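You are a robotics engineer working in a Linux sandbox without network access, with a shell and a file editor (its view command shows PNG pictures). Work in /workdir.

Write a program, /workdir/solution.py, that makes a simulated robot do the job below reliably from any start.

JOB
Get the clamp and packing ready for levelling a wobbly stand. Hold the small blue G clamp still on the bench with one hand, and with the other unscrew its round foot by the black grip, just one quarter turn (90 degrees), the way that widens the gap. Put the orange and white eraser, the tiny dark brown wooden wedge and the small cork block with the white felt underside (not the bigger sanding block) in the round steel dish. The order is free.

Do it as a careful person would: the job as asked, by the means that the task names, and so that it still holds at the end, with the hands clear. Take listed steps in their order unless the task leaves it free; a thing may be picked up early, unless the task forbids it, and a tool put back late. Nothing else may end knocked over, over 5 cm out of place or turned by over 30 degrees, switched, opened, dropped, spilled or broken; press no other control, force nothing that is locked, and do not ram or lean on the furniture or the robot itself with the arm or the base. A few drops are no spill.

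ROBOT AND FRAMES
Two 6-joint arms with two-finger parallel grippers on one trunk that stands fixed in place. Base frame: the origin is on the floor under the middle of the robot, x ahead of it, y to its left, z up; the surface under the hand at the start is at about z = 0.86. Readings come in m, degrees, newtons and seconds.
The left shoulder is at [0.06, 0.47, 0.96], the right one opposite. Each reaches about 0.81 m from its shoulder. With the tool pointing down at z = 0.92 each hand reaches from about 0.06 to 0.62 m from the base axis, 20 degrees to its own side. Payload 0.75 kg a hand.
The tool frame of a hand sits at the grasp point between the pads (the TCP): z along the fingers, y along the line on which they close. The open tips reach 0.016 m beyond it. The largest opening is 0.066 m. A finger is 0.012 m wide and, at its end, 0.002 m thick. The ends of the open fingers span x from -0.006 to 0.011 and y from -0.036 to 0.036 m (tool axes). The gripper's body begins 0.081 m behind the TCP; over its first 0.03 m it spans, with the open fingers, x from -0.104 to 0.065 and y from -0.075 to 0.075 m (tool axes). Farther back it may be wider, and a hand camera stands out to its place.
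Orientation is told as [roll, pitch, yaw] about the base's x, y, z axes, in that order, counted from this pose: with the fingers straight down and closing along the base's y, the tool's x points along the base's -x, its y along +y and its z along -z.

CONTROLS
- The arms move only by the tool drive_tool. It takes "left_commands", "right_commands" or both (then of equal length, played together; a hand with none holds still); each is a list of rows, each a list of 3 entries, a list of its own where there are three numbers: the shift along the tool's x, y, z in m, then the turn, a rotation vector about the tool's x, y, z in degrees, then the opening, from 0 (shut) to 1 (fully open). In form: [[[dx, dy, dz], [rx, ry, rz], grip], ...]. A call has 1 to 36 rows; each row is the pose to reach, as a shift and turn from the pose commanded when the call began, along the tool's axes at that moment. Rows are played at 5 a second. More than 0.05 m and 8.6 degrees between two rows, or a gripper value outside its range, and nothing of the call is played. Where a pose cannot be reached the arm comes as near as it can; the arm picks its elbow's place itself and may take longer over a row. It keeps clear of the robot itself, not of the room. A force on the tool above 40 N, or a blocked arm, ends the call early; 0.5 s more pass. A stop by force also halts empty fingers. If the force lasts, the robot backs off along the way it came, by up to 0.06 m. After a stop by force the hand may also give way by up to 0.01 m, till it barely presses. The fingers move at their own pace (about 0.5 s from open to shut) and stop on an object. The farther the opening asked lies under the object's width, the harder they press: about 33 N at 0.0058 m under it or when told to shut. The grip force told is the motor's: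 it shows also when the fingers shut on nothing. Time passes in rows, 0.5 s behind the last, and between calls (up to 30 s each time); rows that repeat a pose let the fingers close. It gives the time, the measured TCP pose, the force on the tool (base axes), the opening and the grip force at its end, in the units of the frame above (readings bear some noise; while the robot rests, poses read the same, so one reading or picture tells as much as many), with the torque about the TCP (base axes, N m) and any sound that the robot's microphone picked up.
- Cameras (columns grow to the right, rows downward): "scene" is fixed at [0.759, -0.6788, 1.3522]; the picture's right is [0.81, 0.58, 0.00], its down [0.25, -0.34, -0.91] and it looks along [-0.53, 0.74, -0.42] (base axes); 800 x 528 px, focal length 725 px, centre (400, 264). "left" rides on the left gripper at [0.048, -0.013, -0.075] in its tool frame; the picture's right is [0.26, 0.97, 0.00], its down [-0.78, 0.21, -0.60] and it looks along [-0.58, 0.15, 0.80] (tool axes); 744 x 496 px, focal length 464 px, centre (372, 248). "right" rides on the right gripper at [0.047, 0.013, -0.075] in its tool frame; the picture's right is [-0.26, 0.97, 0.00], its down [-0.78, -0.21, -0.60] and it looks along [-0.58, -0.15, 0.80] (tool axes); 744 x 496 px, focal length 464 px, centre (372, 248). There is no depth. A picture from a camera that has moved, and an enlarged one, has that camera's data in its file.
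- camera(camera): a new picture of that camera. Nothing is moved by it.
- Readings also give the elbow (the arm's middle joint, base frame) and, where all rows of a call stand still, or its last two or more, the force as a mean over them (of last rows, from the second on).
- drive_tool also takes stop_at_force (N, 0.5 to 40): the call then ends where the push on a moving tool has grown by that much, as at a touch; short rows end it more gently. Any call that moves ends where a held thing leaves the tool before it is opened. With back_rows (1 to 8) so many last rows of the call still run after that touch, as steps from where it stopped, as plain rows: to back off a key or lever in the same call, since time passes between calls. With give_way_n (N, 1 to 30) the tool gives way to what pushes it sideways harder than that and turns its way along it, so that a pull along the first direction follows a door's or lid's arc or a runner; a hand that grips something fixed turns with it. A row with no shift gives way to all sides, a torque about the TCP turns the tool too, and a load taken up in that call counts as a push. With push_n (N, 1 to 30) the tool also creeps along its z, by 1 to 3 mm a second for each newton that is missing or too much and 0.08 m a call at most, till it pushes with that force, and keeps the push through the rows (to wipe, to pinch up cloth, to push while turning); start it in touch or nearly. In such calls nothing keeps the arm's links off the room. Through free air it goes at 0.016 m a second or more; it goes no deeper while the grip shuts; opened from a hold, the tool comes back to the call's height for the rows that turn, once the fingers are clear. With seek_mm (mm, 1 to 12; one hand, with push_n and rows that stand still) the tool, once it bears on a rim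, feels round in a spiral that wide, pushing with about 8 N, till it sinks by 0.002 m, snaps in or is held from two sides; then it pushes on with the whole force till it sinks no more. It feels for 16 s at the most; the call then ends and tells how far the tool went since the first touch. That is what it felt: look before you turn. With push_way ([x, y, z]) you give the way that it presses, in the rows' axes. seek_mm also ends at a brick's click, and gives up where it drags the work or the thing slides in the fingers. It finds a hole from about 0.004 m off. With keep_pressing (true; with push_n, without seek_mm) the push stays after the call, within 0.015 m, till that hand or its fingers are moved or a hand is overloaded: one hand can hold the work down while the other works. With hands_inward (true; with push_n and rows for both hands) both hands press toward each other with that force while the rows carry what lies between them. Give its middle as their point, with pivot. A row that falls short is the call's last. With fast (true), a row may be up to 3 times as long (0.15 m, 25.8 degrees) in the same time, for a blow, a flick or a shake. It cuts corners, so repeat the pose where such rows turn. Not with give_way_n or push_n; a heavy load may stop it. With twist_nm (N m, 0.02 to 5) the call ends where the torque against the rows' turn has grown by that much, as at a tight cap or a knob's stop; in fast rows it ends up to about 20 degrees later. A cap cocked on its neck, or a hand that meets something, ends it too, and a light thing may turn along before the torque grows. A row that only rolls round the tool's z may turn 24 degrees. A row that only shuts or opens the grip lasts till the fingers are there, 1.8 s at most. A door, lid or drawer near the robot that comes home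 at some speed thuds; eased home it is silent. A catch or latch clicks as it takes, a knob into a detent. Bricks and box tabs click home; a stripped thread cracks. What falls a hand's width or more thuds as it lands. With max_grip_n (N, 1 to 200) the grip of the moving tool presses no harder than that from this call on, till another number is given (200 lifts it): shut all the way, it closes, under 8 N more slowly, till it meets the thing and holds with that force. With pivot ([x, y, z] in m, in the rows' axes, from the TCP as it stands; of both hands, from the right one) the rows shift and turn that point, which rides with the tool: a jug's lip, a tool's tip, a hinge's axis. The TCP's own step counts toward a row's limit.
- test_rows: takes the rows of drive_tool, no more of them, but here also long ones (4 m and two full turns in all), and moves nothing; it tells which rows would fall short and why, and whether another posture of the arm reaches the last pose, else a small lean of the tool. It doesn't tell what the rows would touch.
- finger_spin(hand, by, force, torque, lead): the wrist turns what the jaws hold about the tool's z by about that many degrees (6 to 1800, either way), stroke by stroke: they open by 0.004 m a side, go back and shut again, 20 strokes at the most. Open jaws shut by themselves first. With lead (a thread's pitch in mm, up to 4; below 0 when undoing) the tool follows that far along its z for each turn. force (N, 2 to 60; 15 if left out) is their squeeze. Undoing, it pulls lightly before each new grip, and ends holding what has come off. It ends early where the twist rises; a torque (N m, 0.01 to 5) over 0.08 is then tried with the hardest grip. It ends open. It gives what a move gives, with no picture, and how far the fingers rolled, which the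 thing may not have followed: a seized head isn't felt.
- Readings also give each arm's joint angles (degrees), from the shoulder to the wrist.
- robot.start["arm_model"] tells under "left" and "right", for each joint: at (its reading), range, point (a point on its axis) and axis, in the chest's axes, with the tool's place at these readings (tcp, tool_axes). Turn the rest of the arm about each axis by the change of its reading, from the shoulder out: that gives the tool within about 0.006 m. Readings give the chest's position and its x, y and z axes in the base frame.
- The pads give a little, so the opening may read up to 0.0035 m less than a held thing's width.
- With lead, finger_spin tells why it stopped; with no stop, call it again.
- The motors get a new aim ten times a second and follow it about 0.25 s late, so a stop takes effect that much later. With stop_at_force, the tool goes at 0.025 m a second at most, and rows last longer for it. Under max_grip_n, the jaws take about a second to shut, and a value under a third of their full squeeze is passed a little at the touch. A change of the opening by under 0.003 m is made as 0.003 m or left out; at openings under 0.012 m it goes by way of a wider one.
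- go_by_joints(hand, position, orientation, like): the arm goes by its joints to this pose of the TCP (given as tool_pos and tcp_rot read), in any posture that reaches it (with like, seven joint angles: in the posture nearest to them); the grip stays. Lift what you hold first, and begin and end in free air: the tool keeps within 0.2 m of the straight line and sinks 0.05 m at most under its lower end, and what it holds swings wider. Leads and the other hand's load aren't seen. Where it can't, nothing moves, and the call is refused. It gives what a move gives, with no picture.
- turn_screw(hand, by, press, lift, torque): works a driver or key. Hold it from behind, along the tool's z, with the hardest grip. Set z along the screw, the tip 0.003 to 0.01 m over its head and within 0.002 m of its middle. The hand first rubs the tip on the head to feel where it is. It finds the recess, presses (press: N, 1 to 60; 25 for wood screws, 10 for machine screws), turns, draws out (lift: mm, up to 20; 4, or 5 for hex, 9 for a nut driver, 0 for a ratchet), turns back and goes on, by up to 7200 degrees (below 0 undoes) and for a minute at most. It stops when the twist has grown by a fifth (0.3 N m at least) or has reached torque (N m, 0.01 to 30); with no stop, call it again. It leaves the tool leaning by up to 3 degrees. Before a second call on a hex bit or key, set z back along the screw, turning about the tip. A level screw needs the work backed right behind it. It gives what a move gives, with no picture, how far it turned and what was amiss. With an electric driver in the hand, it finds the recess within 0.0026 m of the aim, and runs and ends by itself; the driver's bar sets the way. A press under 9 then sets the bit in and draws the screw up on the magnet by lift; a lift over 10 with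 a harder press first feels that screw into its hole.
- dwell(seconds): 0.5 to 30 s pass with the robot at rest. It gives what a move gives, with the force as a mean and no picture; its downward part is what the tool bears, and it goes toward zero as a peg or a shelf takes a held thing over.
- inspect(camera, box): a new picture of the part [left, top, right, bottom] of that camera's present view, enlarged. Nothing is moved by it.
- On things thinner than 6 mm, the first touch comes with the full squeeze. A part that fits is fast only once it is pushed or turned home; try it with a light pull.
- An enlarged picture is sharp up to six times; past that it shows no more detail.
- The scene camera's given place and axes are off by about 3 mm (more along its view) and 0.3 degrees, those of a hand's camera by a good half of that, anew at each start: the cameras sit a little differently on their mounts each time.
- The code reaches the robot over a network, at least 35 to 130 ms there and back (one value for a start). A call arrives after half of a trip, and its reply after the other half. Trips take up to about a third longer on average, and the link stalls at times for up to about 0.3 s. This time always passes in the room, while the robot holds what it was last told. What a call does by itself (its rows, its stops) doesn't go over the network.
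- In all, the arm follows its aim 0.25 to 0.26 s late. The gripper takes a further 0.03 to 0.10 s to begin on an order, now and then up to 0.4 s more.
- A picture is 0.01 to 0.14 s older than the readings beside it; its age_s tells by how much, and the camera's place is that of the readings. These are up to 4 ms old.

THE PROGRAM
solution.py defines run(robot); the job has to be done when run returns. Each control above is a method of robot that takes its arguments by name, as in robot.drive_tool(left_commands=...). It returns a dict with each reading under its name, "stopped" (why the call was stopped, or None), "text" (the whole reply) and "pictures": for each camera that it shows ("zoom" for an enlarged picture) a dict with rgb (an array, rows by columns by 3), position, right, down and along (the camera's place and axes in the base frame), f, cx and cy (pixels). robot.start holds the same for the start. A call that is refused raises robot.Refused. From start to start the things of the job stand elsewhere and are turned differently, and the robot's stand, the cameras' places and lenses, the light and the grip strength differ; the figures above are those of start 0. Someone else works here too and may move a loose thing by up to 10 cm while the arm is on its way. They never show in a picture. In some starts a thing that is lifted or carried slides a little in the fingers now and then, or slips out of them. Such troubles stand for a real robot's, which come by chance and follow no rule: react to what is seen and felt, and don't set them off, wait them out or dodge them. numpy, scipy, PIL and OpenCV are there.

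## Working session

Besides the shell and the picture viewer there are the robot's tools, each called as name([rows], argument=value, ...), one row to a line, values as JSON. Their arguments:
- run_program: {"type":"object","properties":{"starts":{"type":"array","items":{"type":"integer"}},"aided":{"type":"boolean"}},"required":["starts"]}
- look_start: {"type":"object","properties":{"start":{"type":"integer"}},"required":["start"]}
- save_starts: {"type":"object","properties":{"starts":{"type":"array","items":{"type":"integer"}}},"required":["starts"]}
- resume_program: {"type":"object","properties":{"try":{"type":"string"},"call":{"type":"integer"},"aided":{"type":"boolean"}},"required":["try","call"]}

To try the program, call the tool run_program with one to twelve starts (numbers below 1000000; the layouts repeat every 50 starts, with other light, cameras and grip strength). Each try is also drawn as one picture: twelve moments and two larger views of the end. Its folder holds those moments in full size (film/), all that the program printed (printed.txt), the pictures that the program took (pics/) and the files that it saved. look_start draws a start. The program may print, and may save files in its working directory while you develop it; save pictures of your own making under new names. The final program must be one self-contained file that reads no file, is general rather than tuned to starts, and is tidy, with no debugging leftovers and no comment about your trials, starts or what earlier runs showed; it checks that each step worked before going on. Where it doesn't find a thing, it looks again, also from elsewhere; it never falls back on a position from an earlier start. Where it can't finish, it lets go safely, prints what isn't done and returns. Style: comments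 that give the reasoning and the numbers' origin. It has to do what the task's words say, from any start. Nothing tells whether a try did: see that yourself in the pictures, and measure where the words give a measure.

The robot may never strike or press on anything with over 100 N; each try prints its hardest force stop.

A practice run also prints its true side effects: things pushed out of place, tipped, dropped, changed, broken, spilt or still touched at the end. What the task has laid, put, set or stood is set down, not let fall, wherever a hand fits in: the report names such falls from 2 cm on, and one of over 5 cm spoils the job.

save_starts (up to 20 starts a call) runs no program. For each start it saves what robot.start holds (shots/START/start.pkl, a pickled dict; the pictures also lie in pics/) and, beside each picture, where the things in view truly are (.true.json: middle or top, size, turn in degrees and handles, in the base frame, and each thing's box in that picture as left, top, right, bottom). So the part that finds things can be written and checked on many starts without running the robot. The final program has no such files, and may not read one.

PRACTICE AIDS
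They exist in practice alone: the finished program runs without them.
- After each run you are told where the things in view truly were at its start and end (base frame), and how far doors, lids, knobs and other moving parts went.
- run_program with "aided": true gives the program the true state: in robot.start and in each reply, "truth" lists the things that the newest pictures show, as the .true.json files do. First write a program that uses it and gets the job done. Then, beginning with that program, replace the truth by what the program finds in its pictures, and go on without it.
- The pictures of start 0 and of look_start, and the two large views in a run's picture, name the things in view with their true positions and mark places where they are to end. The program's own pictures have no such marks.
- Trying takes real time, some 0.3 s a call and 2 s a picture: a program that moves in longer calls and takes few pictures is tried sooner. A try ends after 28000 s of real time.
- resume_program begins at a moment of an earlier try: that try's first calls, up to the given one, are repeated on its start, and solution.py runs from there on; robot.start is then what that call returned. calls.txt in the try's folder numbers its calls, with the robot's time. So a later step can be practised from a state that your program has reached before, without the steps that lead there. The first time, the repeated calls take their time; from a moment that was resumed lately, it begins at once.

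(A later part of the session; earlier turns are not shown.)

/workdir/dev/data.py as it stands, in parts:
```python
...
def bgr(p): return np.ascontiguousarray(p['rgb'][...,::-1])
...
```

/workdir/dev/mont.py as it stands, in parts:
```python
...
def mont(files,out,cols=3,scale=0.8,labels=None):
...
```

```bash
cd /workdir; cat src/30_vision.py; cat dev/build.py dev/data.py dev/mont.py
```

```text
# ---------------------------------------------------------------------- vision
# A colour is told by three numbers from the logarithms of R, G and B, each counted from the
# bench's own colour in the same picture, which takes out exposure and colour cast.
COLOUR_AXES = np.array([[1, 0, -1],              # warmth
                        [-1, 2, -1],             # yellow against red
                        [1 / 3, 1 / 3, 1 / 3]], np.float32)      # brightness
WOOD = np.array([0.42, 0.03])            # the bench's usual warmth and yellowness
#COLOURS
GREYS = ("white", "steel", "black")      # these overlap, so they are not told from each other


def likelihood(colours, material):
    total = 0.0
    for weight, *numbers in COLOURS[material]:
        (w, y, b), spread, (y_on_w, b_on_w) = numbers[:3], numbers[3:6], numbers[6:]
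        warm = colours[..., 0] - w
        misfit = ((warm / spread[0]) ** 2
                  + ((colours[..., 1] - y - y_on_w * warm) / spread[1]) ** 2
                  + ((colours[..., 2] - b - b_on_w * warm) / spread[2]) ** 2)
        # Student's tails: a strange light lowers the likelihood without ruling the material out.
        total = total + weight / float(np.prod(spread)) * (1 + misfit / 7) ** -5
    return total


class View:
    """A picture, its camera's pose in the base frame, and the pixels that are covered."""

    def __init__(self, picture):
        self.f, self.centre = picture["f"], np.array([picture["cx"], picture["cy"]]) - 0.5
        axes = np.array([picture["right"], picture["down"], picture["along"]]).T
        self.camera = pose(picture["position"], Rotation.from_matrix(axes).as_matrix())
        smooth = cv2.GaussianBlur(picture["rgb"].astype(np.float32), (0, 0), 0.8)
        self.colours = np.log(smooth + 8) @ COLOUR_AXES.T      # + 8 keeps dark grain small
        self.size = np.array(self.colours.shape[1::-1])
        self.covered = np.zeros(self.colours.shape[:2], np.uint8)
        sample = self.colours[::4, ::4].reshape(-1, 3)
        wood = np.r_[WOOD, np.percentile(sample[:, 2], 70)]
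        for width in (2.5, 1.5, 1.0):    # home in on the commonest wood colour
            near = (np.abs(sample - wood) < width * np.array([0.07, 0.035, 0.35])).all(1)
            if near.sum() > 200:
                wood = np.median(sample[near], 0)
        self.colours -= wood.astype(np.float32)
        self.shares, self.likelihoods = {}, None

    def share(self, material):
        """For each pixel the chance that it shows this material."""
        if material not in self.shares:
            if self.likelihoods is None:
                soft = cv2.GaussianBlur(self.colours, (0, 0), 1.0)
                self.likelihoods = {m: likelihood(soft, m) for m in COLOURS}
            rivals = [m for m in COLOURS if m == material or not (m in GREYS and material in GREYS)]
            total = sum(self.likelihoods[m] for m in rivals) + ANY_COLOUR
            self.shares[material] = (self.likelihoods[material] / total).astype(np.float32)
        return self.shares[material]

    def pixels(self, points):
        """Pixels of points given in the camera's frame."""
        return points[..., :2] / np.maximum(points[..., 2:], 0.005) * self.f + self.centre

    def project(self, points):
        return self.pixels(apply(inv(self.camera), np.atleast_2d(points)))

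    def on_level(self, pixels, z):
        """Where the pixels' rays meet the height z; NaN if they don't."""
        flat = (np.atleast_2d(pixels) - self.centre) / self.f
        rays = np.c_[flat, np.ones(len(flat))] @ self.camera[:3, :3].T
        length = (z - self.camera[2, 3]) / np.where(rays[:, 2] < -0.03, rays[:, 2], np.nan)
        return self.camera[:3, 3] + rays * length[:, None]

    def hull(self, part, in_camera):
        return cv2.convexHull(self.pixels(apply(in_camera, part.corners)).astype(np.float32))[:, 0]

    def cover(self, parts, in_camera, margin=5):
        """Mark the pixels behind these parts, and a margin, as telling nothing."""
        for part in parts:
            hull = self.hull(part, in_camera).astype(np.int32)
            cv2.fillConvexPoly(self.covered, hull, 1)
            cv2.polylines(self.covered, [hull], True, 1, 2 * margin + 1)

    def sample(self, image, pixels, outside=0.0):
        at = pixels.astype(np.float32)
        return cv2.remap(image, at[..., 0], at[..., 1], cv2.INTER_LINEAR, borderValue=outside)


def outline(view, parts, in_camera, count=140):
    """Points spread along the parts' common outline: their places on the model, outward
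    normals in the picture, the parts' rounding and materials."""
    hulls = []
    for part in parts:
        at = view.pixels(apply(in_camera, part.corners)).astype(np.float32)
        order = cv2.convexHull(at, returnPoints=False)[:, 0]
        along = np.roll(at[order], -1, 0) - at[order]
        lengths = np.maximum(norm(along, axis=1), 1e-6)
        hulls.append((order, at[order], lengths, along[:, ::-1] * [1, -1] / lengths[:, None]))
    spacing = sum(h[2].sum() for h in hulls) / count
    radii = [p.rounding * view.f / max(apply(in_camera, p.corners)[:, 2].mean(), 0.005)
             for p in parts]
    found = []
    for i, (part, (order, _, lengths, normals)) in enumerate(zip(parts, hulls)):
        ends = np.cumsum(lengths)
        way = np.arange(spacing / 2, ends[-1], spacing)
        edge = np.searchsorted(ends, way)
        s = 1 - ((ends[edge] - way) / lengths[edge])[:, None]
        points = part.corners[order[edge]] * (1 - s) + part.corners[np.roll(order, -1)[edge]] * s
        beside = view.pixels(apply(in_camera, points)) + normals[edge] * (radii[i] + 1.5)
        free = np.ones(len(way), bool)
        for j, (_, corners, _, outward) in enumerate(hulls):
            if j != i:
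                free &= ((beside[:, None] - corners) * outward).sum(-1).max(1) > radii[j] + 0.5
        found.append((points[free], normals[edge][free], np.full(free.sum(), part.rounding),
                      np.full(free.sum(), part.material)))
    return [np.concatenate(column) for column in zip(*found)]


def edges(view, at, normals, materials, reach):
    """For each outline point: how far out along its normal (px) the material ends, how clearly
    (0 to 1), and whether the place can be seen at all."""
    step, n, band = max(0.5, reach / 10), 10, 5
    ticks = np.arange(-n - band, n + band + 1)
    rays = at[:, None] + normals[:, None] * (step * ticks)[:, None]
    lines = [rays + k * (normals[:, ::-1] * [1, -1])[:, None] for k in (-1.5, 0, 1.5)]
    colours = sum(view.sample(view.colours, l) for l in lines) / 3
    share = np.zeros(rays.shape[:2])
    for material in set(materials):
        rows = materials == material
        share[rows] = sum(view.sample(view.share(material), l[rows]) for l in lines) / 3
    covered = view.sample(view.covered, rays, 1) > 0
    covered = ndimage.maximum_filter1d(covered, 5, axis=1)[:, band:-band]
    # The material has to end there, and the colour has to change sharply.
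    ends = ndimage.correlate1d(share, np.r_[np.ones(band), 0, -np.ones(band)] / band, axis=1)
    ends = np.maximum(ends[:, band:-band], 0) * ~covered
    change = norm(np.gradient(colours, axis=1) * [1, 1.5, 1], axis=-1)[:, band:-band]
    score = ends * change * np.exp(-0.5 * (ticks[band:-band] / n) ** 2)
    best = np.clip(score.argmax(1), 1, 2 * n - 1)
    rows = np.arange(len(at))
    a, b, c = (score[rows, best + k] for k in (-1, 0, 1))
    between = np.clip((a - c) / (2 * np.minimum(a - 2 * b + c, -1e-9)), -0.5, 0.5)
    return (best - n + between) * step, ends[rows, best], ~covered[:, n]


def fit(view, parts, placing, start, prior, spread, reaches):
    """Lay the parts' outline on the picture's edges. placing(x) gives the parts' pose in the
    camera's frame; x is held to `prior` as firmly as `spread` says. Returns x, its covariance,
    the share of the visible outline that lies on an edge, and the share that is visible."""
    x, firmness = np.array(start, float), np.diag(1 / np.square(spread))
    nudges = np.diag(1e-4 * np.asarray(spread))
    for reach in reaches:
        points, normals, rounding, materials = outline(view, parts, placing(x))
        if len(points) < 10:
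            return x, inv(firmness), 0.0, 0.0

        def places(y):
            seen = apply(placing(y), points)
            return view.pixels(seen) + normals * (rounding * view.f / seen[:, 2])[:, None]

        at = places(x)
        offset, clarity, visible = edges(view, at, normals, materials, reach)
        slopes = np.stack([((places(x + d) - at) * normals).sum(1) / d.sum() for d in nudges], 1)
        left = offset
        for tolerance in (reach, reach / 3, reach / 5):
            # Errors along one edge go together, so a point counts as if it were 3 px uncertain.
            weights = clarity / (1 + (left / max(tolerance, 0.8)) ** 2) ** 2 / 9
            total = slopes.T @ (weights[:, None] * slopes) + firmness
            change = np.linalg.solve(total, slopes.T @ (weights * offset) + firmness @ (prior - x))
            left = offset - slopes @ change
        x = x + change
    on_edge = np.minimum(2 * clarity, 1) / (1 + (left / (0.6 * reach)) ** 4)
    return x, inv(total), float(on_edge[visible].sum() / max(visible.sum(), 1)), visible.mean()


import glob,sys,json,os
def colours():
    C=json.load(open('/workdir/dev/colours.json'))
    s='''# Each material is a few clusters, measured on pictures of it in many lights. A row: weight;
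# mean and spread of the three numbers; slopes of yellowness and brightness against warmth.
COLOURS = {
'''
    for k,rows in C.items():
        head=f'    "{k}": ['
        s+=head+(',\n'+' '*len(head)).join('('+', '.join('%g'%v for v in r)+')' for r in rows)+'],\n'
    return s+'}\nANY_COLOUR = 3.0                         # likelihood of all other materials together'
def text(files):
    return ''.join(open(f).read() for f in files).replace('#COLOURS',colours())
if __name__=='__main__':
    fs=sorted(glob.glob('/workdir/src/*.py'))
    open('/workdir/dev/lib.py','w').write(text(fs))
    if len(sys.argv)>1:
        open('/workdir/solution.py','w').write(text(fs+[a for a in sys.argv[1:] if a!='final']))
import sys,glob,pickle,json;sys.path.insert(0,'/workdir/dev')
from lib import *
from mont import mont
np.set_printoptions(suppress=True,linewidth=200,precision=3)
SH={'small G clamp':CLAMP,'steel parts dish':DISH,'eraser':ERASER,'mahogany wedge':WEDGE,'felt-faced cork rubbing block':BLOCK}
def tpose(t): return pose([*t['centre'][:2],BENCH])@turn('z',t['yaw'])
def toolof(r,h): return pose(r[h+'_tool_pos'],Rotation.from_euler('xyz',r[h+'_tcp_rot'],degrees=True).as_matrix()@DOWN)
def shot(s):
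    T={}
    for c in ('scene','left','right'):
        for t in json.load(open(f'/workdir/shots/{s}/pics/000_{c}.true.json'))['things']: T[t['name']]=t
    return pickle.load(open(f'/workdir/shots/{s}/start.pkl','rb')),T
def draw(im,v,parts,M,col=(0,255,0)):
    p,n,r,m=outline(v,parts,M,300);q=apply(M,p);u=v.pixels(q)+n*(r*v.f/q[:,2])[:,None]
    for a in u:
        if 0<=a[0]<im.shape[1]-1 and 0<=a[1]<im.shape[0]-1: cv2.circle(im,(int(a[0]*16),int(a[1]*16)),12,col,-1,cv2.LINE_AA,4)
def bgr(p): return np.ascontiguousarray(p['rgb'][...,::-1])
def sharemap(v):
    col=dict(blue=(255,0,0),black=(120,0,120),orange=(0,140,255),white=(255,255,255),mahogany=(0,0,255),cork=(0,255,0),steel=(120,120,0))
    return np.clip(sum(v.share(k)[...,None]*np.array(c) for k,c in col.items()),0,255).astype(np.uint8)
import cv2,numpy as np,sys
def mont(files,out,cols=3,scale=0.8,labels=None):
    ims=[]
    for i,f in enumerate(files):
        im=cv2.imread(f) if isinstance(f,str) else f
        im=cv2.resize(im,None,fx=scale,fy=scale,interpolation=cv2.INTER_AREA if scale<1 else cv2.INTER_CUBIC)
        lab=labels[i] if labels else (f if isinstance(f,str) else str(i))
        cv2.putText(im,str(lab)[-40:],(4,16),0,0.5,(0,255,0),1)
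        ims.append(im)
    h=max(i.shape[0] for i in ims); w=max(i.shape[1] for i in ims)
    rows=(len(ims)+cols-1)//cols
    o=np.zeros((rows*h,cols*w,3),np.uint8)
    for k,im in enumerate(ims):
        o[(k//cols)*h:(k//cols)*h+im.shape[0],(k%cols)*w:(k%cols)*w+im.shape[1]]=im
    cv2.imwrite(out,o)
if __name__=='__main__':
    mont(sys.argv[4:],sys.argv[1],int(sys.argv[2]),float(sys.argv[3]))
```

```bash
cd /workdir; cat dev/exp_arm.py dev/s005.py; cat dev/col1.py; cat dev/gmm.py
```

```text
import pickle
LOG=[]
class Arm:
    def __init__(s,robot,name):
        s.robot,s.name=robot,name
        s.chain=Chain(robot.start['arm_model'][name],np.array([0,0,0.96]))
        s.read(robot.start); s.grip=1.0
        s.lag=np.array([[-.15,-.55,-.85,-.35,-.35,-.2],[.15,1.4,.5,.35,.35,.2]])
        s.sync()
    def read(s,r):
        s.reply=r
        s.tool=pose(r[s.name+'_tool_pos'],Rotation.from_euler('xyz',r[s.name+'_tcp_rot'],degrees=True).as_matrix()@DOWN)
        s.q=s.chain.inverse(s.tool)
    def sync(s):
        r=s.reply;s.aim=s.tool
        s.read(s.robot.go_by_joints(hand=s.name,position=r[s.name+'_tool_pos'],orientation=r[s.name+'_tcp_rot'],like=r[s.name+'_joint angles']))
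    def play(s,poses,**kw):
        for i in range(0,len(poses),36):
            ch=poses[i:i+36];rel=inv(s.aim)@ch
            rows=[[t[:3,3].tolist(),rotvec(t[:3,:3]).tolist(),s.grip] for t in rel]
            r=s.robot.drive_tool(**{s.name+'_commands':rows},**kw);s.aim=ch[-1];s.read(r)
            if r['stopped']: print('STOP',r['stopped']);break
        return r
    def follow(s,qs,tag=''):
        q0=s.q.copy();qc=s.chain.inverse(s.aim);at=s.q.copy();out=[];last=s.aim
        lag=qc-at
        for q in qs:
            d=q-at;mv=np.abs(d)>np.array([.05,.05,.07,.15,.15,.3])
            lag=np.where(mv,np.where(d>0,s.lag[1],s.lag[0]),np.clip(lag,s.lag[0]*.6,s.lag[1]*.6));at=np.where(mv,q,at)
            T=s.chain.forward(at+lag);out+=list(line(last,T,0.049,8.4));last=T
        s.play(np.array(out+[last]))
        LOG.append(('mv',s.name,tag,q0,qs[-1],at+lag,s.q.copy(),d))
    def travel(s,T):
        q1=s.chain.inverse(T);d,a=apart(s.tool,T)
        n=int(max(3,d/0.025,np.abs(q1-s.q).max()/5));u=np.arange(1,n+1)/n;u=np.sin(u*np.pi/2)
        s.follow(s.q+u[:,None]*(q1-s.q),'travel');s.rep(T,'travel')
    def straight(s,T,step=0.008):
        s.follow(s.chain.inverse(line(s.tool,T,step,3)),'straight');s.rep(T,'straight')
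    def rep(s,T,tag):
        print(s.name,tag,'err',((s.tool-T)[:3,3]*1000).round(1),round(apart(s.tool,T)[1],1),'dq',(s.q-s.chain.inverse(T)).round(2),'q',s.q.round(0))
def truth(robot):
    return {t['name']:t for t in robot.start['truth']}
def snap(robot,c,tag):
    r=robot.camera(camera=c);LOG.append(('cam',c,tag,r));return r
def frame(t): return pose([*t['centre'][:2],0.86])@turn('z',t['yaw'])
def lean_for(A,F,pt,extra=0,flip=(0,180)):
    best=None
    for f in flip:
      for lean in range(-20,50,5):
        for roll in (0,-10,10):
            T=F@pose(pt)@turn('z',f)@turn('y',-lean)@turn('x',roll)@pose(axes=DOWN)
            V=shifted(T,T[:3,:3]@[0.02,0,-0.05]+UP*0.025)
            if min(A.chain.slack(T),A.chain.slack(V))>2:
                c=abs(lean-extra)+abs(roll)*2+abs(A.chain.inverse(T)[5])*0.1
                if best is None or c<best[0]: best=(c,T)
def visit(robot,A,T,tag):
    if T is None: print('no pose',tag);return
    V=shifted(T,T[:3,:3]@[0.02,0,-0.05]+UP*0.025)
    hi=shifted(V,T[:3,:3]@[0.02,0,-0.05]+UP*0.02)
    A.travel(hi);snap(robot,A.name,tag+' far')
    A.straight(V);snap(robot,A.name,tag+' near')
    A.straight(V);A.straight(V)
    A.straight(hi,0.02)
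def run(robot):
    np.set_printoptions(suppress=True,linewidth=200)
    T=truth(robot);LOG.append(('start',robot.start))
    L,R=Arm(robot,'left'),Arm(robot,'right')
    p=robot.start['pictures']['scene'];C=np.array([p['right'],p['down'],p['along']])
    N=['small G clamp','steel parts dish','eraser','mahogany wedge','felt-faced cork rubbing block']
    for n in N:
        q=C@(np.array(T[n]['centre'])-p['position']);u=q[:2]/q[2]*p['f']+[400,264];w=p['f']/q[2]*(0.16 if n in N[:2] else 0.10)
        b=[max(0,u[0]-w),max(0,u[1]-w*.66),min(800,u[0]+w),min(528,u[1]+w*.66)]
        LOG.append(('zoom',n,robot.inspect(camera='scene',box=[int(x) for x in b])))
    park=lambda A,sg:A.travel(pose([0.30,sg*0.40,1.08])@turn('z',-sg*15)@pose(axes=DOWN))
    park(L,1)
    visit(robot,R,lean_for(R,frame(T[N[4]]),[0,0,0.03],25),N[4])
    visit(robot,R,lean_for(R,frame(T[N[0]]),[0.116,-0.025,0.025],20,(180,)),N[0])
    D=pose([*T[N[1]]['centre'][:2],0.86]);az=lambda A:np.degrees(np.arctan2(*(D[:3,3]-A.chain.shoulder)[1::-1]))
    visit(robot,R,lean_for(R,D@turn('z',az(R)),[-0.04,0,0.06],20,(0,)),N[1])
    park(R,-1)
    visit(robot,L,lean_for(L,frame(T[N[3]]),[0,0,0.02],20),N[3])
    visit(robot,L,lean_for(L,frame(T[N[2]]),[0,0,0.02],20),N[2])
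    visit(robot,L,lean_for(L,D@turn('z',az(L)),[-0.04,0,0.06],20,(0,)),N[1])
    visit(robot,L,lean_for(L,frame(T[N[0]]),[-0.03,0.028,0.025],30,(0,)),N[0])
    park(L,1);snap(robot,'scene','parked')
    pickle.dump(LOG,open('log.pkl','wb'))
import itertools

import cv2
import numpy as np
from numpy.linalg import inv, norm
from scipy import ndimage
from scipy.spatial.transform import Rotation

# ------------------------------------------------------------------ kinematics
DOWN = np.diag([-1.0, 1.0, -1.0])        # tool axes at roll = pitch = yaw = 0
UP = np.array([0.0, 0.0, 1.0])
# Tool axes in the last link's frame, whose x runs along the fingers.
TOOL_IN_LINK = np.array([[0.0, 0, 1], [0, 1, 0], [-1, 0, 0]])


def pose(position=(0, 0, 0), axes=np.eye(3)):
    """4 x 4 pose(s) from position(s) and axes given as columns."""
    shape = np.broadcast_shapes(np.shape(position)[:-1], np.shape(axes)[:-2])
    out = np.zeros(shape + (4, 4))
    out[..., :3, :3], out[..., :3, 3], out[..., 3, 3] = axes, position, 1.0
    return out


def turn(axis, degrees):
    """Pose(s) that only turn, about the named axis."""
    vector = np.multiply.outer(np.asarray(degrees, float), np.eye(3)["xyz".index(axis)])
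    return pose(axes=Rotation.from_rotvec(vector, degrees=True).as_matrix())


def apply(where, points):
    return points @ np.swapaxes(where[..., :3, :3], -1, -2) + where[..., None, :3, 3]


def shifted(where, shift):
    return pose(where[..., :3, 3] + shift, where[..., :3, :3])


def rotvec(axes):
    return Rotation.from_matrix(axes).as_rotvec(degrees=True)


def apart(a, b):
    """Distance (m) and angle (degrees) between two poses."""
    return norm(a[:3, 3] - b[:3, 3]), norm(rotvec(a[:3, :3] @ b[:3, :3].T))


def line(a, b, step=0.02, degrees=5.0):
    """Poses on the straight way from a (left out) to b."""
    distance, angle = apart(a, b)
    n = int(max(1, np.ceil(distance / step), np.ceil(angle / degrees)))
    s = np.arange(1, n + 1)[:, None] / n
    swing = Rotation.from_rotvec(s * rotvec(b[:3, :3] @ a[:3, :3].T), degrees=True)
    return pose(a[:3, 3] + s * (b[:3, 3] - a[:3, 3]), swing.as_matrix() @ a[:3, :3])


class Chain:
    """One arm's closed-form kinematics, elbow up. Joints, in degrees: azimuth, rise of the
    upper arm, bend of the elbow, roll of the forearm, bend of the wrist, roll of the hand."""

    # Inside the ranges of arm_model, and clear of the stretched elbow and the straight
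    # wrist, where a small step of the tool needs a large one of the joints.
    LOW = np.array([-100, 12, 14, -110, 14, -165])
    HIGH = np.array([100, 125, 150, 110, 120, 165])

    def __init__(self, model, chest):
        shoulder, elbow, wrist = np.array(model["point"])[[1, 3, 5]]
        self.shoulder = shoulder + chest
        self.upper, self.fore = norm(elbow - shoulder), norm(wrist - elbow)
        self.hand = norm(model["tcp"] - wrist)

    def forward(self, joints):
        q = np.radians(joints)
        upper = Rotation.from_euler("ZY", np.stack([q[..., 0], -q[..., 1]], -1))
        fore = Rotation.from_euler("ZY", np.stack([q[..., 0], q[..., 2] - q[..., 1]], -1))
        axes = (fore * Rotation.from_euler("XYX", q[..., 3:])).as_matrix() @ TOOL_IN_LINK
        wrist = self.shoulder + upper.apply([self.upper, 0, 0]) + fore.apply([self.fore, 0, 0])
        return pose(wrist + self.hand * axes[..., 2], axes)

    def inverse(self, tool):
        """Joints for the pose(s); out of reach, the elbow comes out straight."""
        wrist = tool[..., :3, 3] - self.hand * tool[..., :3, 2] - self.shoulder
        span, a, b = norm(wrist, axis=-1), self.upper, self.fore
        azimuth = np.arctan2(wrist[..., 1], wrist[..., 0])
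        bend = np.arccos(np.clip((span ** 2 - a * a - b * b) / (2 * a * b), -1, 1))
        rise = np.arcsin(wrist[..., 2] / span) + np.arctan2(b * np.sin(bend), a + b * np.cos(bend))
        fore = Rotation.from_euler("ZY", np.stack([azimuth, bend - rise], -1)).as_matrix()
        m = np.swapaxes(fore, -1, -2) @ tool[..., :3, :3] @ TOOL_IN_LINK.T
        return np.degrees(np.stack([azimuth, rise, bend,
                                    np.arctan2(m[..., 1, 0], -m[..., 2, 0]),
                                    np.arccos(np.clip(m[..., 0, 0], -1, 1)),
                                    np.arctan2(m[..., 0, 1], m[..., 0, 2])], -1))

    def slack(self, tool):
        """Degrees that the tightest joint has left at the pose(s); below 0: out of reach."""
        q = self.inverse(tool)
        return np.minimum(q - self.LOW, self.HIGH - q).min(-1)


import pickle
LOG=[]
class Arm:
    def __init__(s,robot,name):
        s.robot,s.name=robot,name
        s.chain=Chain(robot.start['arm_model'][name],np.array([0,0,0.96]))
        s.read(robot.start); s.grip=1.0
        s.lag=np.array([[-.15,-.55,-.85,-.35,-.35,-.2],[.15,1.4,.5,.35,.35,.2]])
        s.sync()
    def read(s,r):
        s.reply=r
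        s.tool=pose(r[s.name+'_tool_pos'],Rotation.from_euler('xyz',r[s.name+'_tcp_rot'],degrees=True).as_matrix()@DOWN)
        s.q=s.chain.inverse(s.tool)
    def sync(s):
        r=s.reply;s.aim=s.tool
        s.read(s.robot.go_by_joints(hand=s.name,position=r[s.name+'_tool_pos'],orientation=r[s.name+'_tcp_rot'],like=r[s.name+'_joint angles']))
    def play(s,poses,**kw):
        for i in range(0,len(poses),36):
            ch=poses[i:i+36];rel=inv(s.aim)@ch
            rows=[[t[:3,3].tolist(),rotvec(t[:3,:3]).tolist(),s.grip] for t in rel]
            r=s.robot.drive_tool(**{s.name+'_commands':rows},**kw);s.aim=ch[-1];s.read(r)
            if r['stopped']: print('STOP',r['stopped']);break
        return r
    def follow(s,qs,tag=''):
        q0=s.q.copy();qc=s.chain.inverse(s.aim);at=s.q.copy();out=[];last=s.aim
        lag=qc-at
        for q in qs:
            d=q-at;mv=np.abs(d)>np.array([.05,.05,.07,.15,.15,.3])
            lag=np.where(mv,np.where(d>0,s.lag[1],s.lag[0]),np.clip(lag,s.lag[0]*.6,s.lag[1]*.6));at=np.where(mv,q,at)
            T=s.chain.forward(at+lag);out+=list(line(last,T,0.049,8.4));last=T
        s.play(np.array(out+[last]))
        LOG.append(('mv',s.name,tag,q0,qs[-1],at+lag,s.q.copy(),d))
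    def travel(s,T):
        q1=s.chain.inverse(T);d,a=apart(s.tool,T)
        n=int(max(3,d/0.025,np.abs(q1-s.q).max()/5));u=np.arange(1,n+1)/n;u=np.sin(u*np.pi/2)
        s.follow(s.q+u[:,None]*(q1-s.q),'travel');s.rep(T,'travel')
    def straight(s,T,step=0.008):
        s.follow(s.chain.inverse(line(s.tool,T,step,3)),'straight');s.rep(T,'straight')
    def rep(s,T,tag):
        print(s.name,tag,'err',((s.tool-T)[:3,3]*1000).round(1),round(apart(s.tool,T)[1],1),'dq',(s.q-s.chain.inverse(T)).round(2),'q',s.q.round(0))
def truth(robot):
    return {t['name']:t for t in robot.start['truth']}
def snap(robot,c,tag):
    r=robot.camera(camera=c);LOG.append(('cam',c,tag,r));return r
def frame(t): return pose([*t['centre'][:2],0.86])@turn('z',t['yaw'])
def lean_for(A,F,pt,extra=0,flip=(0,180)):
    best=None
    for f in flip:
      for lean in range(-20,50,5):
        for roll in (0,-10,10):
            T=F@pose(pt)@turn('z',f)@turn('y',-lean)@turn('x',roll)@pose(axes=DOWN)
            V=shifted(T,T[:3,:3]@[0.02,0,-0.05]+UP*0.025)
            if min(A.chain.slack(T),A.chain.slack(V))>2:
                c=abs(lean-extra)+abs(roll)*2+abs(A.chain.inverse(T)[5])*0.1
                if best is None or c<best[0]: best=(c,T)
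def visit(robot,A,T,tag):
    if T is None: print('no pose',tag);return
    V=shifted(T,T[:3,:3]@[0.02,0,-0.05]+UP*0.025)
    hi=shifted(V,T[:3,:3]@[0.02,0,-0.05]+UP*0.02)
    A.travel(hi);snap(robot,A.name,tag+' far')
    A.straight(V);snap(robot,A.name,tag+' near')
    A.straight(V);A.straight(V)
    A.straight(hi,0.02)
def run(robot):
    np.set_printoptions(suppress=True,linewidth=200)
    T=truth(robot);LOG.append(('start',robot.start))
    L,R=Arm(robot,'left'),Arm(robot,'right')
    p=robot.start['pictures']['scene'];C=np.array([p['right'],p['down'],p['along']])
    N=['small G clamp','steel parts dish','eraser','mahogany wedge','felt-faced cork rubbing block']
    for n in N:
        q=C@(np.array(T[n]['centre'])-p['position']);u=q[:2]/q[2]*p['f']+[400,264];w=p['f']/q[2]*(0.16 if n in N[:2] else 0.10)
        b=[max(0,u[0]-w),max(0,u[1]-w*.66),min(800,u[0]+w),min(528,u[1]+w*.66)]
        LOG.append(('zoom',n,robot.inspect(camera='scene',box=[int(x) for x in b])))
    park=lambda A,sg:A.travel(pose([0.30,sg*0.40,1.08])@turn('z',-sg*15)@pose(axes=DOWN))
    park(L,1)
    visit(robot,R,lean_for(R,frame(T[N[4]]),[0,0,0.03],25),N[4])
    visit(robot,R,lean_for(R,frame(T[N[0]]),[0.116,-0.025,0.025],20,(180,)),N[0])
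    D=pose([*T[N[1]]['centre'][:2],0.86]);az=lambda A:np.degrees(np.arctan2(*(D[:3,3]-A.chain.shoulder)[1::-1]))
    visit(robot,R,lean_for(R,D@turn('z',az(R)),[-0.04,0,0.06],20,(0,)),N[1])
    park(R,-1)
    visit(robot,L,lean_for(L,frame(T[N[3]]),[0,0,0.02],20),N[3])
    visit(robot,L,lean_for(L,frame(T[N[2]]),[0,0,0.02],20),N[2])
    visit(robot,L,lean_for(L,D@turn('z',az(L)),[-0.04,0,0.06],20,(0,)),N[1])
    visit(robot,L,lean_for(L,frame(T[N[0]]),[-0.03,0.028,0.025],30,(0,)),N[0])
    park(L,1);snap(robot,'scene','parked')
    pickle.dump(LOG,open('log.pkl','wb'))
import sys,glob;sys.path.insert(0,'dev')
from col0 import *
def feat(rgb):
    l=np.log(cv2.GaussianBlur(rgb.astype(np.float32),(0,0),1.0)+8)
    return np.stack([l[...,0]-l[...,1],l[...,1]-l[...,2],l.mean(-1)],-1)
S={}
pics=[]
for f in sorted(glob.glob('runs/005*/log.pkl')):
    for e in pickle.load(open(f,'rb')):
        if e[0]=='start': T={t['name']:t for t in e[1]['truth']}
        if e[0]=='zoom': pics.append((e[2]['pictures']['zoom'],T,0.005))
for s in range(35):
    pics.append((pickle.load(open(f'shots/{s}/start.pkl','rb'))['pictures']['scene'],truth(s),0.004))
for p,T,er in pics:
    c=camof(p);F=feat(p['rgb']);H,W=F.shape[:2]
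    u,v=np.meshgrid(np.arange(W),np.arange(H));d=np.stack([(u-c['c'][0])/c['f'],(v-c['c'][1])/c['f'],u*0+1.],-1)@c['R'].T
    X=c['t']+d*((0.86-c['t'][2])/d[...,2:]);cc=T['small G clamp']['centre']
    bench=(d[...,2]<0)&(X[...,0]>cc[0]-0.08)&(X[...,0]<cc[0]+0.18)&(np.abs(X[...,1]-cc[1]-0.03)<0.36)
    ms={}
    for n,ps in M.items():
        for cl,V in ps+([('x',np.r_[ring(75,42),ring(64,0)])] if 'dish' in n else []):
            Wd=place(T[n],V);z=((Wd-c['t'])@c['R'])[:,2].mean();k=int(er*c['f']/z)*2+1
            m=np.zeros((H,W),np.uint8);cv2.fillConvexPoly(m,cv2.convexHull(proj(c,Wd).astype(np.int32)),1)
            bench&=cv2.dilate(m,np.ones((2*k,2*k)))==0
            if cl!='x': ms[cl]=ms.get(cl,0)|cv2.erode(m,cv2.getStructuringElement(cv2.MORPH_ELLIPSE,(k,k)))
    if bench.sum()<1000: continue
    ref=np.median(F[bench],0);ms['bench']=bench
    S.setdefault('ref',[]).append(ref[None])
    for cl,m in ms.items():
        x=F[m>0]
        if len(x): S.setdefault(cl,[]).append(x[np.random.randint(len(x),size=1500 if cl=='bench' else min(len(x),200))]-ref)
S={k:np.concatenate(v) for k,v in S.items()}
print(S['ref'].mean(0),S['ref'].std(0));del S['ref']
col=dict(bench=(128,128,128),blue=(255,0,0),black=(255,0,255),orange=(0,140,255),white=(255,255,255),wedge=(0,0,255),cork=(0,255,0),steel=(255,255,0))
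im=np.zeros((800,1800,3),np.uint8)
for k in ['bench']+[k for k in S if k!='bench']:
    x=S[k];print(k,np.percentile(x,[5,50,95],axis=0).T.round(2).tolist())
    for (px,py) in ((300+x[:,0]*600,500-x[:,1]*450),(1400+x[:,2]*250,500-(x[:,1]-x[:,0])*600)):
        ok=(px>0)&(px<1799)&(py>0)&(py<799);im[py[ok].astype(int),px[ok].astype(int)]=col[k]
cv2.imwrite('v/a.png',im)
from gmm import gmm
A=np.array([[1,1,0],[-1,1,0],[0,0,1.]]);C={}
for k,n,nm in (('bench',3,'wood'),('blue',2,'blue'),('black',1,'black'),('orange',1,'orange'),('white',1,'white'),('wedge',2,'mahogany'),('cork',2,'cork'),('steel',1,'steel')):
    x=S[k]@A.T
    if k=='orange': x=x[x[:,0]>0.4]
    if k=='white': x=x[x[:,0]<-0.15]
    if k=='wedge': x=x[x[:,1]<-0.07]
    if k=='blue': x=x[x[:,0]<-0.35]
    if k=='cork': x=x[x[:,0]>0.08]
    if k=='black': x=x[x[:,2]<-0.4]
    C[nm]=gmm(x,n)
C['wood']=[[r[0]*3]+r[1:] for r in C['wood']]
json.dump(C,open('dev/colours.json','w'))
import numpy as np
def gmm(X,k,seed=0,floor=(0.025,0.012,0.08)):
    rng=np.random.default_rng(seed);X=X[rng.permutation(len(X))[:40000]].astype(float)
    o=np.argsort(X[:,2]-0.5*X[:,0]);r=np.zeros((len(X),k))
    for j,i in enumerate(np.array_split(o,k)): r[i,j]=1
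    u=np.ones_like(r)
    for it in range(60):
        rows=[];L=[];U=[]
        for j in range(k):
            w=r[:,j]*u[:,j];m=w@X/w.sum();D=X-m;vw=w@D[:,0]**2
            a=(w*D[:,0])@D[:,1]/vw;b=(w*D[:,0])@D[:,2]/vw
            E=np.c_[D[:,0],D[:,1]-a*D[:,0],D[:,2]-b*D[:,0]];s=np.sqrt(w@E**2/r[:,j].sum()+np.square(floor))
            mis=((E/s)**2).sum(1);L.append(r[:,j].mean()/s.prod()*(1+mis/7)**-5);U.append(10/(7+mis))
            rows.append([round(r[:,j].mean(),2),*m.round(2),round(s[0],3),round(s[1],3),round(s[2],2),round(a,2),round(b,1)])
        L=np.array(L).T;r=L/L.sum(1,keepdims=True);u=np.array(U).T
    return [[float(v)+0.0 for v in r] for r in rows]
```

View /workdir/start0/pics/000_scene.png

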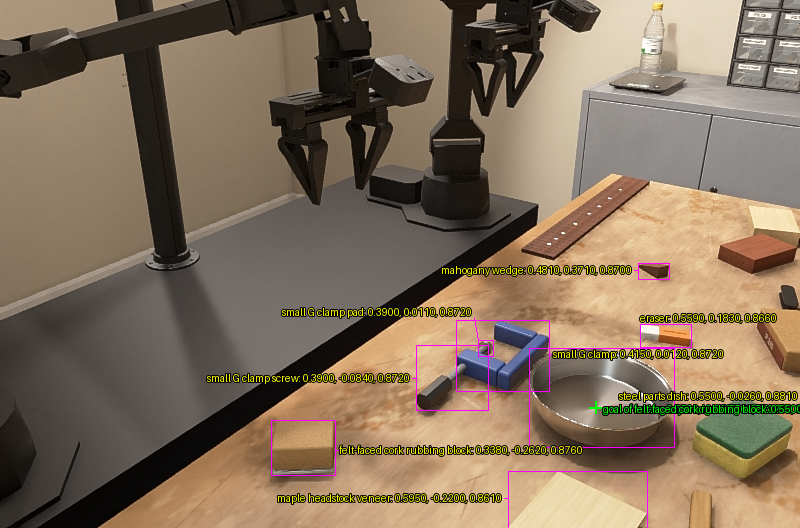

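```bash
cd /workdir; cat > dev/show5.py <<'E'
from data import *
ims=[];L=[]
for e in pickle.load(open(sys.argv[1],'rb')):
    if e[0]=='cam' and e[1]!='scene':
        ims.append(bgr(e[3]['pictures'][e[1]]));L.append(e[1]+' '+e[2])
mont(ims,'/workdir/v/a.jpg',4,0.6,L)
E
python dev/show5.py runs/005_start3/log.pkl; cat dev/colours.json; python - <<'E'
import json
print(json.dumps(json.load(open('/workdir/shots/3/pics/000_scene.true.json')))[:3000])
E
```

```text
{"wood": [[0.12, 0.14, 0.02, -0.23, 0.074, 0.024, 0.15, 0.06, -0.7], [2.79, 0.0, 0.0, -0.01, 0.041, 0.02, 0.11, -0.14, -2.2], [0.12, -0.1, 0.1, 0.2, 0.044, 0.024, 0.09, 0.35, -0.1]], "blue": [[0.48, -0.84, -0.31, -0.97, 0.184, 0.041, 0.17, 0.1, -0.1], [0.52, -0.86, -0.23, -0.27, 0.159, 0.032, 0.17, 0.12, 0.6]], "black": [[1.0, -0.19, -0.06, -1.09, 0.164, 0.029, 0.26, 0.08, -1.0]], "orange": [[1.0, 0.74, 0.13, -0.35, 0.225, 0.074, 0.2, 0.19, -1.2]], "white": [[1.0, -0.33, -0.03, 0.26, 0.064, 0.021, 0.14, -0.05, -2.6]], "mahogany": [[0.42, 0.42, -0.16, -1.18, 0.119, 0.034, 0.13, 0.08, -1.3], [0.58, 0.09, -0.16, -0.35, 0.062, 0.029, 0.11, 0.03, -1.6]], "cork": [[0.53, 0.43, 0.12, -0.73, 0.124, 0.033, 0.17, 0.18, -1.5], [0.47, 0.17, 0.07, -0.12, 0.053, 0.025, 0.12, 0.21, -1.8]], "steel": [[1.0, -0.27, -0.03, -0.32, 0.077, 0.025, 0.24, 0.13, -3.2]]}{"time_s": 0.0, "things": [{"name": "small G clamp", "centre": [0.402, -0.006, 0.872], "size": [0.108, 0.072, 0.024], "yaw": -57.0, "tilt": 0, "foot_top_z": [0.86, 0.884], "box": [340, 325, 441, 383]}, {"name": "small G clamp screw", "centre": [0.433, -0.1, 0.872], "handles": [[0.444, -0.117, 0.872]], "moves": "turns", "axis": [0.55, -0.84, 0.0], "pivot": [0.38, -0.018, 0.872], "now": 0.0, "shut_open": [-4320.0, 2880.0], "box": [282, 348, 378, 403]}, {"name": "eraser", "centre":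 [0.599, 0.227, 0.866], "size": [0.062, 0.022, 0.012], "yaw": 159.0, "tilt": 0, "foot_top_z": [0.86, 0.872], "box": [624, 423, 652, 470]}, {"name": "steel parts dish", "centre": [0.55, -0.01, 0.881], "size": [0.15, 0.146, 0.042], "yaw": -90.0, "tilt": 0, "foot_top_z": [0.86, 0.902], "box": [337, 371, 481, 478]}, {"name": "mahogany wedge", "centre": [0.511, 0.285, 0.87], "size": [0.044, 0.02, 0.02], "yaw": 114.0, "tilt": 0, "foot_top_z": [0.86, 0.88], "box": [630, 382, 668, 406]}, {"name": "felt-faced cork rubbing block", "centre": [0.434, -0.28, 0.876], "size": [0.06, 0.045, 0.032], "yaw": -29.0, "tilt": 0, "foot_top_z": [0.86, 0.892], "box": [126, 365, 193, 423]}, {"name": "small G clamp pad", "centre": [0.381, -0.021, 0.872], "moves": "slides", "axis": [0.55, -0.84, 0.0], "now": 0.0, "shut_open": [-0.036, 0.024], "box": [370, 342, 384, 358]}, {"name": "maple headstock veneer", "centre": [0.595, -0.22, 0.861], "size": [0.17, 0.09, 0.003], "yaw": -93.0, "tilt": 0, "foot_top_z": [0.86, 0.863], "box": [106, 458, 293, 528]}, {"name": "middle bench drawer", "centre": [0.453, -0.2, 0.731], "handles": [[0.244, -0.21, 0.767]], "moves": "slides", "axis": [-1.0, 0.0, 0.0], "now": 0.0, "shut_open": [0.0, 0.34]}]}
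```

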